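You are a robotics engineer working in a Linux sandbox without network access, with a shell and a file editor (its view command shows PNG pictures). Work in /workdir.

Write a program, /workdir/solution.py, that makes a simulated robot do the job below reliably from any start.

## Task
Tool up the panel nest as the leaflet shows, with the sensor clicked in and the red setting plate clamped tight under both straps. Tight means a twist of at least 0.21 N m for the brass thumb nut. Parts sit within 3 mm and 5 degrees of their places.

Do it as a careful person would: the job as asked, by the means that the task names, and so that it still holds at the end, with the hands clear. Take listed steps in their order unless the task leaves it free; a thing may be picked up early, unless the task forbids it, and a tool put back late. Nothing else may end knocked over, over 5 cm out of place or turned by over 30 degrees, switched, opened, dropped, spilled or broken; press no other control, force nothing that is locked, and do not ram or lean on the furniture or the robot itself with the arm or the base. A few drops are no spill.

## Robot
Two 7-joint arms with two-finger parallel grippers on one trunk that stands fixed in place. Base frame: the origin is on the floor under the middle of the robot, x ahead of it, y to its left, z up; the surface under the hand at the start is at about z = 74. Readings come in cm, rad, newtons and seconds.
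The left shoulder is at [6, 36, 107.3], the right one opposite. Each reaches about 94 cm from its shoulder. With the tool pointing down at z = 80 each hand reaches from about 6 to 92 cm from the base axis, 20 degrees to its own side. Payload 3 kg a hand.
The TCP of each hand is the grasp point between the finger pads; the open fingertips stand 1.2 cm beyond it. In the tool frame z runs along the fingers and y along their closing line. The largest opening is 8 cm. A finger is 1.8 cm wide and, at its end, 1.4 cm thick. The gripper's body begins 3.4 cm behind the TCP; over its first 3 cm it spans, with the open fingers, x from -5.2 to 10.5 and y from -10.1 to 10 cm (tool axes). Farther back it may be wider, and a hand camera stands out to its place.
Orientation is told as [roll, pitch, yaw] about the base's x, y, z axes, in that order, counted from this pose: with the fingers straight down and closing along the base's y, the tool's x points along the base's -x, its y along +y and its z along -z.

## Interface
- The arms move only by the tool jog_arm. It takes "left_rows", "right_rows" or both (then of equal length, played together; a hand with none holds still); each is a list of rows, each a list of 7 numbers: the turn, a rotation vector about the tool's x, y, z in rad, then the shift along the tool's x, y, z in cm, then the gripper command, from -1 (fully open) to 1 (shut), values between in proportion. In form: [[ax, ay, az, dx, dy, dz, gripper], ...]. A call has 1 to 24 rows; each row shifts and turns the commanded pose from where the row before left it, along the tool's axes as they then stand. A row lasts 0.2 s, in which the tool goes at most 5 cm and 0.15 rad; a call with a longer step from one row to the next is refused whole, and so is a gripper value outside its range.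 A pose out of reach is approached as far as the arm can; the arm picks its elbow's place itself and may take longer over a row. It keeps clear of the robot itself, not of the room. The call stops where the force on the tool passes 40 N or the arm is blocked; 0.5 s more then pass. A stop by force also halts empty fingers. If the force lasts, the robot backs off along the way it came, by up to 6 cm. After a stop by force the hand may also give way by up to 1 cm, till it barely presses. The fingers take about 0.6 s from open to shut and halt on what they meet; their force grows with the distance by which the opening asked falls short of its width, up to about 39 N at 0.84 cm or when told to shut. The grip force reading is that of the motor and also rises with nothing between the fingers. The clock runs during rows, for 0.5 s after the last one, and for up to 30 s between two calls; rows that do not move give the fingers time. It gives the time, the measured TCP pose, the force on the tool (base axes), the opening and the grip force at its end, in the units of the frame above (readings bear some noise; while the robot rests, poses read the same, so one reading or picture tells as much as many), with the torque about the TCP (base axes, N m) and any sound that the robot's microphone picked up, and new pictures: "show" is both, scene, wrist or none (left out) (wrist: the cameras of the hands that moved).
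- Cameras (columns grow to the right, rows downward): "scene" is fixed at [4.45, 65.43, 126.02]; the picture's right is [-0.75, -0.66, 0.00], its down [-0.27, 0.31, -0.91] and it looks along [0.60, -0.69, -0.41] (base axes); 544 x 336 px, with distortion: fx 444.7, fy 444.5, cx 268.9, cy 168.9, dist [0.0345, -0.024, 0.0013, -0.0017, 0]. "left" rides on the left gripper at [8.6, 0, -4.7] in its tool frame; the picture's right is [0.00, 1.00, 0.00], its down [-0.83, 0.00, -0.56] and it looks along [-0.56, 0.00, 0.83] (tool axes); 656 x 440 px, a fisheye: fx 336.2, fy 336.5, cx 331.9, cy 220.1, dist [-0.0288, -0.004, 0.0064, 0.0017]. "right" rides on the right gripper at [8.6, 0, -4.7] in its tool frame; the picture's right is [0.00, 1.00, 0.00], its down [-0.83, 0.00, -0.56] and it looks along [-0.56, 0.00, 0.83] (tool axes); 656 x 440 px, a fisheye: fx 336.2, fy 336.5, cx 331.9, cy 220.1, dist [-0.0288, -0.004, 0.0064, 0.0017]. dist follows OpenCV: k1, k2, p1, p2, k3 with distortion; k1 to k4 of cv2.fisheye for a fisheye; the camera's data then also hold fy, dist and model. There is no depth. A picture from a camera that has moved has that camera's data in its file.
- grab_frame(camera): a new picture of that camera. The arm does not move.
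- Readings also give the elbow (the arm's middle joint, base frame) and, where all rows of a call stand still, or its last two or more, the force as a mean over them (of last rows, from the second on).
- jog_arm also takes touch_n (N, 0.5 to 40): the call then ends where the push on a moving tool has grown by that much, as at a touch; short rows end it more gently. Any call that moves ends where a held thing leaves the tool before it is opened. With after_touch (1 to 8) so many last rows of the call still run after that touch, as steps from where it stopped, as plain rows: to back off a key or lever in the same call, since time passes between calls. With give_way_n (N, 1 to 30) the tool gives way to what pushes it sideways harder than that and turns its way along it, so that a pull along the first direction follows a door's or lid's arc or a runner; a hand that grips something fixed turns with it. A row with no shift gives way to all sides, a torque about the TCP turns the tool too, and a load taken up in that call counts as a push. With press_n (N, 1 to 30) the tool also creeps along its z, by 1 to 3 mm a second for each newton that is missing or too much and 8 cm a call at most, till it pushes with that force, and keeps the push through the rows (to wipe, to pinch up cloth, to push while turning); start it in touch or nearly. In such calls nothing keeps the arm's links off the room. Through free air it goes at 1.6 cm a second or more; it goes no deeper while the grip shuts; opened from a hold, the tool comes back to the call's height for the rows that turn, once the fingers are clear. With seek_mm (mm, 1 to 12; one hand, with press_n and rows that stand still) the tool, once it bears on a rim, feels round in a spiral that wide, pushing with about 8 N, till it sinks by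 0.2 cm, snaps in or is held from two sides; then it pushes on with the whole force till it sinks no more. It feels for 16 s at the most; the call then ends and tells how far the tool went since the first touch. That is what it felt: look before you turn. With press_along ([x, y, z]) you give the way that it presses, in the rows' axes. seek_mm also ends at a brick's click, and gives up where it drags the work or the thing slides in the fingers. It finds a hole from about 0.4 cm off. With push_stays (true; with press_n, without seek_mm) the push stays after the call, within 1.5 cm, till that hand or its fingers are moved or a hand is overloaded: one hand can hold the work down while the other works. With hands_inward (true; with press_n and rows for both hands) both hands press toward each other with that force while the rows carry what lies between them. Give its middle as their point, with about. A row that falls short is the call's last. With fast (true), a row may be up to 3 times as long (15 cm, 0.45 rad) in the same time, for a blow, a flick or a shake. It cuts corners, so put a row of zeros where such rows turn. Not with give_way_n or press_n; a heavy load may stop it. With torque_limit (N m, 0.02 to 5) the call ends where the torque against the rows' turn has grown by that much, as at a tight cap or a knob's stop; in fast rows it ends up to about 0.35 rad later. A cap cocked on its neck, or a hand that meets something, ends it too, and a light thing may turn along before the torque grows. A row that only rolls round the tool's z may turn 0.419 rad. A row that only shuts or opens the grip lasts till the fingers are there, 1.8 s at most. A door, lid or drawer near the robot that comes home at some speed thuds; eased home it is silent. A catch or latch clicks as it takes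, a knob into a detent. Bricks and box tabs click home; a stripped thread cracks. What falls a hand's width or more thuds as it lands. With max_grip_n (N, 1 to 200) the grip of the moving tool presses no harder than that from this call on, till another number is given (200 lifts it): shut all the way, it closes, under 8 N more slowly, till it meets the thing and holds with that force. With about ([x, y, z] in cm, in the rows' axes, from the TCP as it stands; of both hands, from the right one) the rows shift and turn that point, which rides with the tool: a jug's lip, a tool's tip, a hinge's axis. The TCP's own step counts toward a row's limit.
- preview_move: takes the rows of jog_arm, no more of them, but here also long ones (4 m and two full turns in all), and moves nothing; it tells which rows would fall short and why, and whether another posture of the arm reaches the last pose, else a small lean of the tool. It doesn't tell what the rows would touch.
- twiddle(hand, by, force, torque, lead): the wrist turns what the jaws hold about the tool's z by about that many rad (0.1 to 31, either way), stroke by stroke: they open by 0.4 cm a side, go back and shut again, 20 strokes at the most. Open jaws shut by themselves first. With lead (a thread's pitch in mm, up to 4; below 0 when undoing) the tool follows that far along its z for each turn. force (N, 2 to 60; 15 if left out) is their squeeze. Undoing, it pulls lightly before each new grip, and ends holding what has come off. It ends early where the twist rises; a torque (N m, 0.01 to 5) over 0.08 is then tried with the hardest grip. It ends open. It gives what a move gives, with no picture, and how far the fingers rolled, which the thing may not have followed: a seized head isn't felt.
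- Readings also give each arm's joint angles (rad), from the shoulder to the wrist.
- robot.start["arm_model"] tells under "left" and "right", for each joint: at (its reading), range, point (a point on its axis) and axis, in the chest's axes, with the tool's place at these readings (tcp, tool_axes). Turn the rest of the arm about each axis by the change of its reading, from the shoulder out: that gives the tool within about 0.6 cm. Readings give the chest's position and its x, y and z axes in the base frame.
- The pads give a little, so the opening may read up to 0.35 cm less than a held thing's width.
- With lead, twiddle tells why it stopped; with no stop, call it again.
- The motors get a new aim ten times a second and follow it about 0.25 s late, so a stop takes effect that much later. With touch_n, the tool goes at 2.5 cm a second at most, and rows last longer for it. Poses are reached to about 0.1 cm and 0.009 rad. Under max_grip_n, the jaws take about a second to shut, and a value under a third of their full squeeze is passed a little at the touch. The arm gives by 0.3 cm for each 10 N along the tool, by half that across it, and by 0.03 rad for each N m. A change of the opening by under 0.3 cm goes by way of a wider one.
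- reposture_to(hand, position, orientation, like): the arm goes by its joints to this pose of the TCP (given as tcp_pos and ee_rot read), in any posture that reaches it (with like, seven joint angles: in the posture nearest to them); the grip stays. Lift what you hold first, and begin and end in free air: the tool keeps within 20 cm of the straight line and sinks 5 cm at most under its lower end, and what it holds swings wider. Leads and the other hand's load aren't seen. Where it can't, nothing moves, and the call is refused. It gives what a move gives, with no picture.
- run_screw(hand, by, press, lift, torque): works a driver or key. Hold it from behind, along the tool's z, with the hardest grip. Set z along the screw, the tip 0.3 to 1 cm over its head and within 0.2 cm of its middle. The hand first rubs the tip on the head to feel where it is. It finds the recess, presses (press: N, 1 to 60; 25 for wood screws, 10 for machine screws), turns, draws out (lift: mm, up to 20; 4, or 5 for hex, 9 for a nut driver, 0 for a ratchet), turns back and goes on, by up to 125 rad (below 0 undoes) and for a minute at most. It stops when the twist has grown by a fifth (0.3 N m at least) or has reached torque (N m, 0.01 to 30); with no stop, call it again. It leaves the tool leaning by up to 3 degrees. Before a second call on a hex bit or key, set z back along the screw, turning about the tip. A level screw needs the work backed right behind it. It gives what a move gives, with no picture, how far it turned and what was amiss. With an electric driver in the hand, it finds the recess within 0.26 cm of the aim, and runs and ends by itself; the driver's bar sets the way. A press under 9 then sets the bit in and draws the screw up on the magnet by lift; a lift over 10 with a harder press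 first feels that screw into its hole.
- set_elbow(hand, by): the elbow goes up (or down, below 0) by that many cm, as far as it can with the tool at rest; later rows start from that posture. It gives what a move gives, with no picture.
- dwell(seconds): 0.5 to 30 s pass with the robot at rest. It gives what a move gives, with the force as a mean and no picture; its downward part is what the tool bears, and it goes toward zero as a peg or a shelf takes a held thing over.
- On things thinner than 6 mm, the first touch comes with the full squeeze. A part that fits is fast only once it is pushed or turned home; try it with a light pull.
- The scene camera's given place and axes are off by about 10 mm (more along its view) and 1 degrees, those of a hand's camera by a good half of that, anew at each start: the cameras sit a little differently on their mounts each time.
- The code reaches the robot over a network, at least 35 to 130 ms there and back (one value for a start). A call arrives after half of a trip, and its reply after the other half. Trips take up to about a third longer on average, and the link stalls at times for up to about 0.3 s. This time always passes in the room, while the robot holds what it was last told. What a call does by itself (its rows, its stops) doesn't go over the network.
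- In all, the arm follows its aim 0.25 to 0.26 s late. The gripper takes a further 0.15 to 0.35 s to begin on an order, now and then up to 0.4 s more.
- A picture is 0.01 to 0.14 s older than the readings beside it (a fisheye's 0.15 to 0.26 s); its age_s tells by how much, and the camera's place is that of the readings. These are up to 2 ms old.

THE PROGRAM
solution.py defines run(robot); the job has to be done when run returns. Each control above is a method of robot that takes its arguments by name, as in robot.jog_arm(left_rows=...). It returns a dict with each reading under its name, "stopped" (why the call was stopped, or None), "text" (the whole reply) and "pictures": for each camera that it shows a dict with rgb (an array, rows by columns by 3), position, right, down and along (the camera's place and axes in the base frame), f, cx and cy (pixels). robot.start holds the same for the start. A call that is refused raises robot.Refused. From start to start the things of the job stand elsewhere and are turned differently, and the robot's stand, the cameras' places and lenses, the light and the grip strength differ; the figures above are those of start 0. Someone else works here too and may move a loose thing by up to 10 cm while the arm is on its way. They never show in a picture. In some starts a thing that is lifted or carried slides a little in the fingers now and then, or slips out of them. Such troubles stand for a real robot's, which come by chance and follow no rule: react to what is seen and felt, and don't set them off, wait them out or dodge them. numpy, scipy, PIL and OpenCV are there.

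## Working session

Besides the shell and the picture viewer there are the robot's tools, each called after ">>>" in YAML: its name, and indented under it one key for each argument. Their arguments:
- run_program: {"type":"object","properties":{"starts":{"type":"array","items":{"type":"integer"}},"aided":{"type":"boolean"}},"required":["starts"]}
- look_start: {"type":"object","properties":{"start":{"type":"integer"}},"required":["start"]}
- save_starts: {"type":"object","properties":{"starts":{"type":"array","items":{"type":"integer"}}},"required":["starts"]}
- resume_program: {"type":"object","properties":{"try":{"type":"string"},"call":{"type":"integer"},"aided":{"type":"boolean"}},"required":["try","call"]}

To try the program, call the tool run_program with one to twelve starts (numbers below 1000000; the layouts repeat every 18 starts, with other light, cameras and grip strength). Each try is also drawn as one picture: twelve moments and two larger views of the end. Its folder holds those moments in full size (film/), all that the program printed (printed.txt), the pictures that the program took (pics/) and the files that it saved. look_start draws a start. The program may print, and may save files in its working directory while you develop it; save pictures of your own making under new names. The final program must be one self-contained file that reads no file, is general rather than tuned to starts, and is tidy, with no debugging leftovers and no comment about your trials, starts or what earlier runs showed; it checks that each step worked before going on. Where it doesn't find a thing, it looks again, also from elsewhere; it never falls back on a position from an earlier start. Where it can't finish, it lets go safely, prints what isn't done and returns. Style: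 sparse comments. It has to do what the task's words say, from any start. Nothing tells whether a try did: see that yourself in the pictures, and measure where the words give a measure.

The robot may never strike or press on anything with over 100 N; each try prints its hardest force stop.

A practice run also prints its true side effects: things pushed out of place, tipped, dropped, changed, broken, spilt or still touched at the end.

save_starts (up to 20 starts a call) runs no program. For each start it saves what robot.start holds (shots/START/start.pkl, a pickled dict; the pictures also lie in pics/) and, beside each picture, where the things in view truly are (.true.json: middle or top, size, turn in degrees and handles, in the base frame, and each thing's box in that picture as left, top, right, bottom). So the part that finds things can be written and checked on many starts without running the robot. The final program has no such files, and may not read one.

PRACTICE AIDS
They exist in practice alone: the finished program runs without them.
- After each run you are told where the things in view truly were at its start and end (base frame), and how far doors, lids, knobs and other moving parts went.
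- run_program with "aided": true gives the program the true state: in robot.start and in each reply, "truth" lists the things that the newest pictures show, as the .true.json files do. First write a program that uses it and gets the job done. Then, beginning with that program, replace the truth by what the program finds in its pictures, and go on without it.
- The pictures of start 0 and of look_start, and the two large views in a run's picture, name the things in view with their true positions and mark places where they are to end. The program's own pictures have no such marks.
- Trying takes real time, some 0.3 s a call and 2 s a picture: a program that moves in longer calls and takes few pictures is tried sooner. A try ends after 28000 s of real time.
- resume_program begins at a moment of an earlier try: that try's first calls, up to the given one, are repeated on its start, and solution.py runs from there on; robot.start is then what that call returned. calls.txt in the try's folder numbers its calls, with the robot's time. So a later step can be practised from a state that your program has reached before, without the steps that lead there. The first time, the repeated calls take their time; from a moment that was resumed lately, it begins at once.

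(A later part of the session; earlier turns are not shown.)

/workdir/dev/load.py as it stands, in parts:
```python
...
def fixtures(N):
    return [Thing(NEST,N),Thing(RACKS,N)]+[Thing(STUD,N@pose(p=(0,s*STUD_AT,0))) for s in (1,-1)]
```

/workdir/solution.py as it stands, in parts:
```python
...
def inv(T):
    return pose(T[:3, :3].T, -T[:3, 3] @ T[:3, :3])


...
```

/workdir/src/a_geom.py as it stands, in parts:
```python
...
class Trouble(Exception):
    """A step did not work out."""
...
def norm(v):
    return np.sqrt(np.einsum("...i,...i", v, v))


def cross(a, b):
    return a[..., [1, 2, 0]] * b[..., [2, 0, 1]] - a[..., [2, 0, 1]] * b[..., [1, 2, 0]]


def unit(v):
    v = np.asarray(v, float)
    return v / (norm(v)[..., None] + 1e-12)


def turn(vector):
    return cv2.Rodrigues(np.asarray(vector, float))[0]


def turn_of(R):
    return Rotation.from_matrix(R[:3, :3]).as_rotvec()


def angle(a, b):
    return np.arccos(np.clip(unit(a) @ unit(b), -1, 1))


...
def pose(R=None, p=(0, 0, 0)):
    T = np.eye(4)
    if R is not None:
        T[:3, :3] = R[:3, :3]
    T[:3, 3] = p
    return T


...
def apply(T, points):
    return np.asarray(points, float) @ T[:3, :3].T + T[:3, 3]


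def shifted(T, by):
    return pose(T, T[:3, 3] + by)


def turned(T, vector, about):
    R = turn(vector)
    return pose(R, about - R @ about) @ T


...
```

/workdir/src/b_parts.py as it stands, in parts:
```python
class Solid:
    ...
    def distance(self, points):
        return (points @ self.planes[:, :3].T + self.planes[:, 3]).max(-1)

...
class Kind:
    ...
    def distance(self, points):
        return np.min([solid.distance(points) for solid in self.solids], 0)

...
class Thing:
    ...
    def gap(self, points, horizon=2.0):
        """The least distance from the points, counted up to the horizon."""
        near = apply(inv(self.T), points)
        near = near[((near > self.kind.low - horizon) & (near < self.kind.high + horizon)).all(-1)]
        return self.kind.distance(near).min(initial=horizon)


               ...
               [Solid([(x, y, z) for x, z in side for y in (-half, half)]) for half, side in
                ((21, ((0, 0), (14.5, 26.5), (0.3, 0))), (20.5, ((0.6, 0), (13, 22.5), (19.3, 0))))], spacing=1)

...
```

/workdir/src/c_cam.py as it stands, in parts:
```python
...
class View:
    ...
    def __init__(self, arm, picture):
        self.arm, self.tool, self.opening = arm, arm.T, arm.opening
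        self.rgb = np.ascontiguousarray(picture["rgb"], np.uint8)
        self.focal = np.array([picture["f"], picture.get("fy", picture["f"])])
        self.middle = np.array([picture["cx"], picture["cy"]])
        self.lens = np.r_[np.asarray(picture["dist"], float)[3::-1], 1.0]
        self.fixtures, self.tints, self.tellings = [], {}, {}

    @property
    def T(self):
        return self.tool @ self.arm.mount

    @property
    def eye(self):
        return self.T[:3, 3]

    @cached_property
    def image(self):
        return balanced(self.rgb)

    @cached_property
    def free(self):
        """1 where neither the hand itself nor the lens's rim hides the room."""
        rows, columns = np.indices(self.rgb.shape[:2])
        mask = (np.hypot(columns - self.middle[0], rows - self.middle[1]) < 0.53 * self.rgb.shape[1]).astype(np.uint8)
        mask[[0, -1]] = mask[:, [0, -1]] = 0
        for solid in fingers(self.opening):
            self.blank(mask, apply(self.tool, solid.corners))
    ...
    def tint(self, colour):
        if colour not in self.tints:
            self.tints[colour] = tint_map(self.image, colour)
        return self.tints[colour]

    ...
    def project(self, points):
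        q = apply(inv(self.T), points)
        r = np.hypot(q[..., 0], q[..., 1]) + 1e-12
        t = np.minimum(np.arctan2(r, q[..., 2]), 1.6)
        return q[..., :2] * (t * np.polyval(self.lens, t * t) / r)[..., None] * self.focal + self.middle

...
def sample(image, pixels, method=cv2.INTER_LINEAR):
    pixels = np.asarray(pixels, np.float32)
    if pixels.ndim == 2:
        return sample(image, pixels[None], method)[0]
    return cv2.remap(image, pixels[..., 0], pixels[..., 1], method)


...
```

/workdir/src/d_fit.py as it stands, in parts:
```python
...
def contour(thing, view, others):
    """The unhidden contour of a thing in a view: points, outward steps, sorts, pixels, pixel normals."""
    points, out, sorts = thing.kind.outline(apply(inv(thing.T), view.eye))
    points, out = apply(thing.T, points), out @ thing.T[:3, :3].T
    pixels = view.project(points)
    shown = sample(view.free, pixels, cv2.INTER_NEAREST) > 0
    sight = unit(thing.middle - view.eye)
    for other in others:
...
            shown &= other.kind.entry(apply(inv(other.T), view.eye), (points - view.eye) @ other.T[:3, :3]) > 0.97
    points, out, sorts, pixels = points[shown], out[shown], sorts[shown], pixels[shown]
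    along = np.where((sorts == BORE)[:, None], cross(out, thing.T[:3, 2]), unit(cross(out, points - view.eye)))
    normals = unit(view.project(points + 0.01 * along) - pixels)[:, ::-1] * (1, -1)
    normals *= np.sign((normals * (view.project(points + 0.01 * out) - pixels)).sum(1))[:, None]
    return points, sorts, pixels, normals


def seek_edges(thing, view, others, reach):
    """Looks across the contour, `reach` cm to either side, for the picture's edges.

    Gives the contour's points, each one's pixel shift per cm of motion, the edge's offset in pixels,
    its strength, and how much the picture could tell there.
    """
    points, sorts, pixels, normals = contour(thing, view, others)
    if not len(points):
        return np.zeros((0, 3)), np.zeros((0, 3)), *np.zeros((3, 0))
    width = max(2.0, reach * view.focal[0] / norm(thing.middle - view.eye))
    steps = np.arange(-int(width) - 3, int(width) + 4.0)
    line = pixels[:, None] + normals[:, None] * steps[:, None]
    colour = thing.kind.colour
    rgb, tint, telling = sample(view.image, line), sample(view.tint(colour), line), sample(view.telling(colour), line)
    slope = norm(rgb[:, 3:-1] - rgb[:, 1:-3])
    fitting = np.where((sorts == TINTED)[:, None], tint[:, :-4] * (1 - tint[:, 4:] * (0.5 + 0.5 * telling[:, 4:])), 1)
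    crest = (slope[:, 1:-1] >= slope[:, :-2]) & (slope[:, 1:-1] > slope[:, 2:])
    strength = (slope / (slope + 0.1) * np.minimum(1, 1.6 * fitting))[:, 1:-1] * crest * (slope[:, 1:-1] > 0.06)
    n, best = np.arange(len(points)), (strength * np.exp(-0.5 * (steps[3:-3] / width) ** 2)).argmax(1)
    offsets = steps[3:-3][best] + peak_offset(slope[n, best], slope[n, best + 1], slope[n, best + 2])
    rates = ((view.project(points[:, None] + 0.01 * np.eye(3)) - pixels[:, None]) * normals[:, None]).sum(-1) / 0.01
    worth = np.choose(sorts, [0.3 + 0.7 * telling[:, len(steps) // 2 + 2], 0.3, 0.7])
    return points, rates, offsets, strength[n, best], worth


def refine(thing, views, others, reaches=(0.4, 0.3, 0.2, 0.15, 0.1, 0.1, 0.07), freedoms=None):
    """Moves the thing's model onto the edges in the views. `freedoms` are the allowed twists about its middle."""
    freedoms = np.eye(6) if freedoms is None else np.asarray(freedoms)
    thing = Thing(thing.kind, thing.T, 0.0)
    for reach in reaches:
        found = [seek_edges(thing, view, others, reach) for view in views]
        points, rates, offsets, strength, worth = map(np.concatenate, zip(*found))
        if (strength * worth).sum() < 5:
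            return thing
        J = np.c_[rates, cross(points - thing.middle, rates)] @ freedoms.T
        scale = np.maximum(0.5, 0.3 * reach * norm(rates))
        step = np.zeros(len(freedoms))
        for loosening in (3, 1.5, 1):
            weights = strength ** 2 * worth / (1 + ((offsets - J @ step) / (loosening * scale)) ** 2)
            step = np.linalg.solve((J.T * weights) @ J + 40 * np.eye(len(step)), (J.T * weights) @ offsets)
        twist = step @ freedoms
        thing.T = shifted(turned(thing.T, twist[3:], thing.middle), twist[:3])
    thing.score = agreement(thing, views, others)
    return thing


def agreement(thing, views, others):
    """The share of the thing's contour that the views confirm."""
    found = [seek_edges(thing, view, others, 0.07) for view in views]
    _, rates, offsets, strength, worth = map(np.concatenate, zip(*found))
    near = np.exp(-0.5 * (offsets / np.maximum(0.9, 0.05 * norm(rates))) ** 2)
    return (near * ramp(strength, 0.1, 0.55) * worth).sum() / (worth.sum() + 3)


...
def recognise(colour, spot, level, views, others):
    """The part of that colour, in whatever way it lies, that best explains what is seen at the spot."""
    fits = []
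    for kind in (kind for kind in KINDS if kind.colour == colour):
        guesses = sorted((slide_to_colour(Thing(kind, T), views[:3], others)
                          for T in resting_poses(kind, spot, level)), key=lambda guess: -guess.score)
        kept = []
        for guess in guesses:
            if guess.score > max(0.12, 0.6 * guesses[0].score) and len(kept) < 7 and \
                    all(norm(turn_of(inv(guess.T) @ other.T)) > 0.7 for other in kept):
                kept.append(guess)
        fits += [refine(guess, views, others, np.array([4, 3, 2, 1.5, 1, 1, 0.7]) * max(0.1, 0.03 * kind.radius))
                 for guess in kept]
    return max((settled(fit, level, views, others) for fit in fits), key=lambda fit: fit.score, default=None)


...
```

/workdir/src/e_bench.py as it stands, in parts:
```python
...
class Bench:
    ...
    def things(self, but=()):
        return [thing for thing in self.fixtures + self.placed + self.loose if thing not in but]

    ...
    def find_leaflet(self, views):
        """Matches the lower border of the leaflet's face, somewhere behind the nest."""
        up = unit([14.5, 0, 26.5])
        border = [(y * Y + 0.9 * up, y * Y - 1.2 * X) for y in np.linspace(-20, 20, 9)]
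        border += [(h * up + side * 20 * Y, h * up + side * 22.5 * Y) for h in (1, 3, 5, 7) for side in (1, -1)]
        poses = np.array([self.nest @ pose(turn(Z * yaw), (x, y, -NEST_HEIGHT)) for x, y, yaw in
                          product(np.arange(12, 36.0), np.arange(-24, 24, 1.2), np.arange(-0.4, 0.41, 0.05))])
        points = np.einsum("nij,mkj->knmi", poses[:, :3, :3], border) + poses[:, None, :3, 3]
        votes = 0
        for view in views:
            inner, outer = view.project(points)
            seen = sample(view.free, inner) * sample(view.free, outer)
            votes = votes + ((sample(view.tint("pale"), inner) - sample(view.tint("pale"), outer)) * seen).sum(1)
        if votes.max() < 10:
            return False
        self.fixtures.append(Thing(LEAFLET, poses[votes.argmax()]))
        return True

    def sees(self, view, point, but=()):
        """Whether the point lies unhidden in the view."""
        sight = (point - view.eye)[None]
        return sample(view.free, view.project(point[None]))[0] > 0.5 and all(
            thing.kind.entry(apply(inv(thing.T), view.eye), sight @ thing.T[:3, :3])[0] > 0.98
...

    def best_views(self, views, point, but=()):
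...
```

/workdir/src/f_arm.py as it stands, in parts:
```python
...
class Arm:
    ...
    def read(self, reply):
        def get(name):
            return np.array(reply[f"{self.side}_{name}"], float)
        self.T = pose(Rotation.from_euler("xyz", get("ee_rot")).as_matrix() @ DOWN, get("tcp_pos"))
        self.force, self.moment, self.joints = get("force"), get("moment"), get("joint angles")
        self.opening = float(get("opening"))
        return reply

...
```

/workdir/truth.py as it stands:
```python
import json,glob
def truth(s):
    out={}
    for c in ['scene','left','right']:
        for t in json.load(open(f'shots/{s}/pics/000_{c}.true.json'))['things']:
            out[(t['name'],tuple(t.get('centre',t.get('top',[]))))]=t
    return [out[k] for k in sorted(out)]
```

```bash
cd /workdir && cat > dev/ed.py <<'E'
def ed(name, *pairs):
    import glob
    p = glob.glob(f'/workdir/src/{name}*.py')[0] if '/' not in name else name
    s = open(p).read()
    for a, b in zip(pairs[::2], pairs[1::2]):
        assert s.count(a) == 1, (s.count(a), a)
        s = s.replace(a, b)
    open(p, 'w').write(s)
E
python - <<'E'
exec(open('dev/ed.py').read())
ed('b_','''    @property
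    def middle(self):
        return apply(self.T, self.kind.middle)
''','''    @cached_property
    def middle(self):
        return apply(self.T, self.kind.middle)
''','''        return self.kind.distance(near).min(initial=horizon)
''','''        return self.kind.distance(near).min() if len(near) else horizon

    def entry(self, eye, rays):
        return self.kind.entry(apply(inv(self.T), eye), rays @ self.T[:3, :3])

    def twist_from(self, T):
        """The angle by which it is turned out of that pose, as far as one can tell."""
        return angle(T[:3, 2], self.T[:3, 2]) if self.kind.round else norm(turn_of(inv(T) @ self.T))


def in_line(things, eye, point, radius=0.0):
    """Those of the things that may hide a ball round the point from the eye."""
    aside = norm(cross(np.reshape([thing.middle for thing in things], (-1, 3)) - eye, unit(point - eye)))
    return [thing for thing, distance in zip(things, aside) if distance < thing.kind.radius + radius]
''','''((21, ((0, 0), (14.5, 26.5), (0.3, 0))), (20.5, ((0.6, 0), (13, 22.5), (19.3, 0))))], spacing=1)''',
'''((21.6, ((-0.3, 0), (14.5, 27.2), (0.6, 0))), (21.6, ((0.6, 0), (13, 22.5), (20, 0))))], spacing=1)''')
ed('d_','''    sight = unit(thing.middle - view.eye)
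    for other in others:
        if norm(cross(other.middle - view.eye, sight)) < other.kind.radius + thing.kind.radius:
            shown &= other.kind.entry(apply(inv(other.T), view.eye), (points - view.eye) @ other.T[:3, :3]) > 0.97
''','''    for other in in_line(others, view.eye, thing.middle, thing.kind.radius):
        shown &= other.entry(view.eye, points - view.eye) > 0.97
''','''        thing.T = shifted(turned(thing.T, twist[3:], thing.middle), twist[:3])
    thing.score = agreement(thing, views, others)
    return thing
''','''        thing = Thing(thing.kind, shifted(turned(thing.T, twist[3:], thing.middle), twist[:3]), 0.0)
    return Thing(thing.kind, thing.T, agreement(thing, views, others))
''','''all(norm(turn_of(inv(guess.T) @ other.T)) > 0.7 for other in kept)''','''all(guess.twist_from(other.T) > 0.7 for other in kept)''',
'''len(steps) // 2 + 2], 0.3, 0.7])''','''len(steps) // 2 + 2], 0.5, 0.7])''')
ed('e_','''        sight = (point - view.eye)[None]
        return sample(view.free, view.project(point[None]))[0] > 0.5 and all(
            thing.kind.entry(apply(inv(thing.T), view.eye), sight @ thing.T[:3, :3])[0] > 0.98
            for thing in self.things(but) if norm(cross(thing.middle - view.eye, unit(sight))) < thing.kind.radius)
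''','''        return sample(view.free, view.project(point[None]))[0] > 0.5 and all(
            thing.entry(view.eye, point - view.eye) > 0.98 for thing in in_line(self.things(but), view.eye, point))
''','''        up = unit([14.5, 0, 26.5])
        border = [(y * Y + 0.9 * up, y * Y - 1.2 * X) for y in np.linspace(-20, 20, 9)]
        border += [(h * up + side * 20 * Y, h * up + side * 22.5 * Y) for h in (1, 3, 5, 7) for side in (1, -1)]
        poses = np.array([self.nest @ pose(turn(Z * yaw), (x, y, -NEST_HEIGHT)) for x, y, yaw in
                          product(np.arange(12, 36.0), np.arange(-24, 24, 1.2), np.arange(-0.4, 0.41, 0.05))])
        points = np.einsum("nij,mkj->knmi", poses[:, :3, :3], border) + poses[:, None, :3, 3]
        votes = 0
        for view in views:
            inner, outer = view.project(points)
            seen = sample(view.free, inner) * sample(view.free, outer)
            votes = votes + ((sample(view.tint("pale"), inner) - sample(view.tint("pale"), outer)) * seen).sum(1)
        if votes.max() < 10:
            return False
        self.fixtures.append(Thing(LEAFLET, poses[votes.argmax()]))
        return True
''','''        border = [(y * Y, -X) for y in np.linspace(-20, 20, 9)]
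        border += [(h * unit([14.5, 0, 26.5]) + side * 21 * Y, side * Y) for h in (1, 3, 5, 7) for side in (1, -1)]
        best = self.nest @ pose(p=(24, 0, -NEST_HEIGHT))
        for step, counts in ((1.2, (10, 20, 8)), (0.4, (4, 4, 4))):
            poses = np.array([best @ pose(turn(Z * yaw / 22), (x, y, 0))
                              for x, y, yaw in product(*(step * np.arange(-n, n + 1) for n in counts))])
            pairs = [(point - step * out, point + step * out) for point, out in border]
            points = np.einsum("nij,mkj->knmi", poses[:, :3, :3], pairs) + poses[:, None, :3, 3]
            votes = 0
            for view in views:
                inner, outer = view.project(points)
                seen = sample(view.free, inner) * sample(view.free, outer)
                votes = votes + ((sample(view.tint("pale"), inner) - sample(view.tint("pale"), outer)) * seen).sum(1)
            if votes.max() < 8:
                raise Trouble("the leaflet was not seen")
            best = poses[votes.argmax()]
        self.fixtures.append(Thing(LEAFLET, best))
''')
E
python dev/t3.py
```

```text
== 0 None [95.7 -7.2 87.7] -93 0.9s 19.1s 16 [0.66 0.73 0.75 0.75 0.77 0.78 0.78 0.79 0.8  0.8  0.81 0.84 0.85 0.87 0.9  0.94]
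== 4 None [97.2 -1.7 87.6] -86 0.7s 13.5s 16 [0.61 0.66 0.71 0.76 0.77 0.77 0.78 0.79 0.79 0.84 0.86 0.88 0.89 0.91 0.92 0.92]
== 8 None [88.7  1.4 87.7] -91 0.8s 13.1s 16 [0.7  0.73 0.75 0.77 0.8  0.83 0.83 0.84 0.85 0.86 0.87 0.87 0.87 0.89 0.89 0.92]
== 11 None [102.5  -4.7  87.6] -97 0.7s 14.8s 16 [0.62 0.65 0.7  0.73 0.73 0.74 0.77 0.78 0.8  0.81 0.81 0.84 0.85 0.87 0.92 0.95]
== 13 None [94.5  4.8 87.6] -89 0.7s 11.3s 16 [0.65 0.75 0.75 0.79 0.81 0.83 0.83 0.83 0.84 0.85 0.85 0.86 0.86 0.87 0.89 0.92]
== 14 None [ 92.1 -20.4  87.6] -104 0.8s 13.4s 15 [0.66 0.68 0.69 0.69 0.69 0.71 0.73 0.73 0.73 0.75 0.76 0.78 0.8  0.86 0.86]
  MISSED lifter shoe [68.9, -3.7, 75.1] 180
== 15 None [89.9 -4.8 87.6] -92 0.7s 11.5s 16 [0.53 0.6  0.68 0.77 0.78 0.8  0.81 0.81 0.82 0.84 0.87 0.87 0.88 0.88 0.9  0.91]
  OFF lifter shoe lifter shoe [67.3, 45.5, 75.1] [ 0.01 -0.09  0.04] 180 170.0 0.68
== 16 None [ 90.6 -16.4  87.6] -92 0.7s 12.6s 16 [0.65 0.65 0.66 0.7  0.73 0.76 0.78 0.79 0.8  0.83 0.83 0.86 0.86 0.87 0.89 0.89]
```

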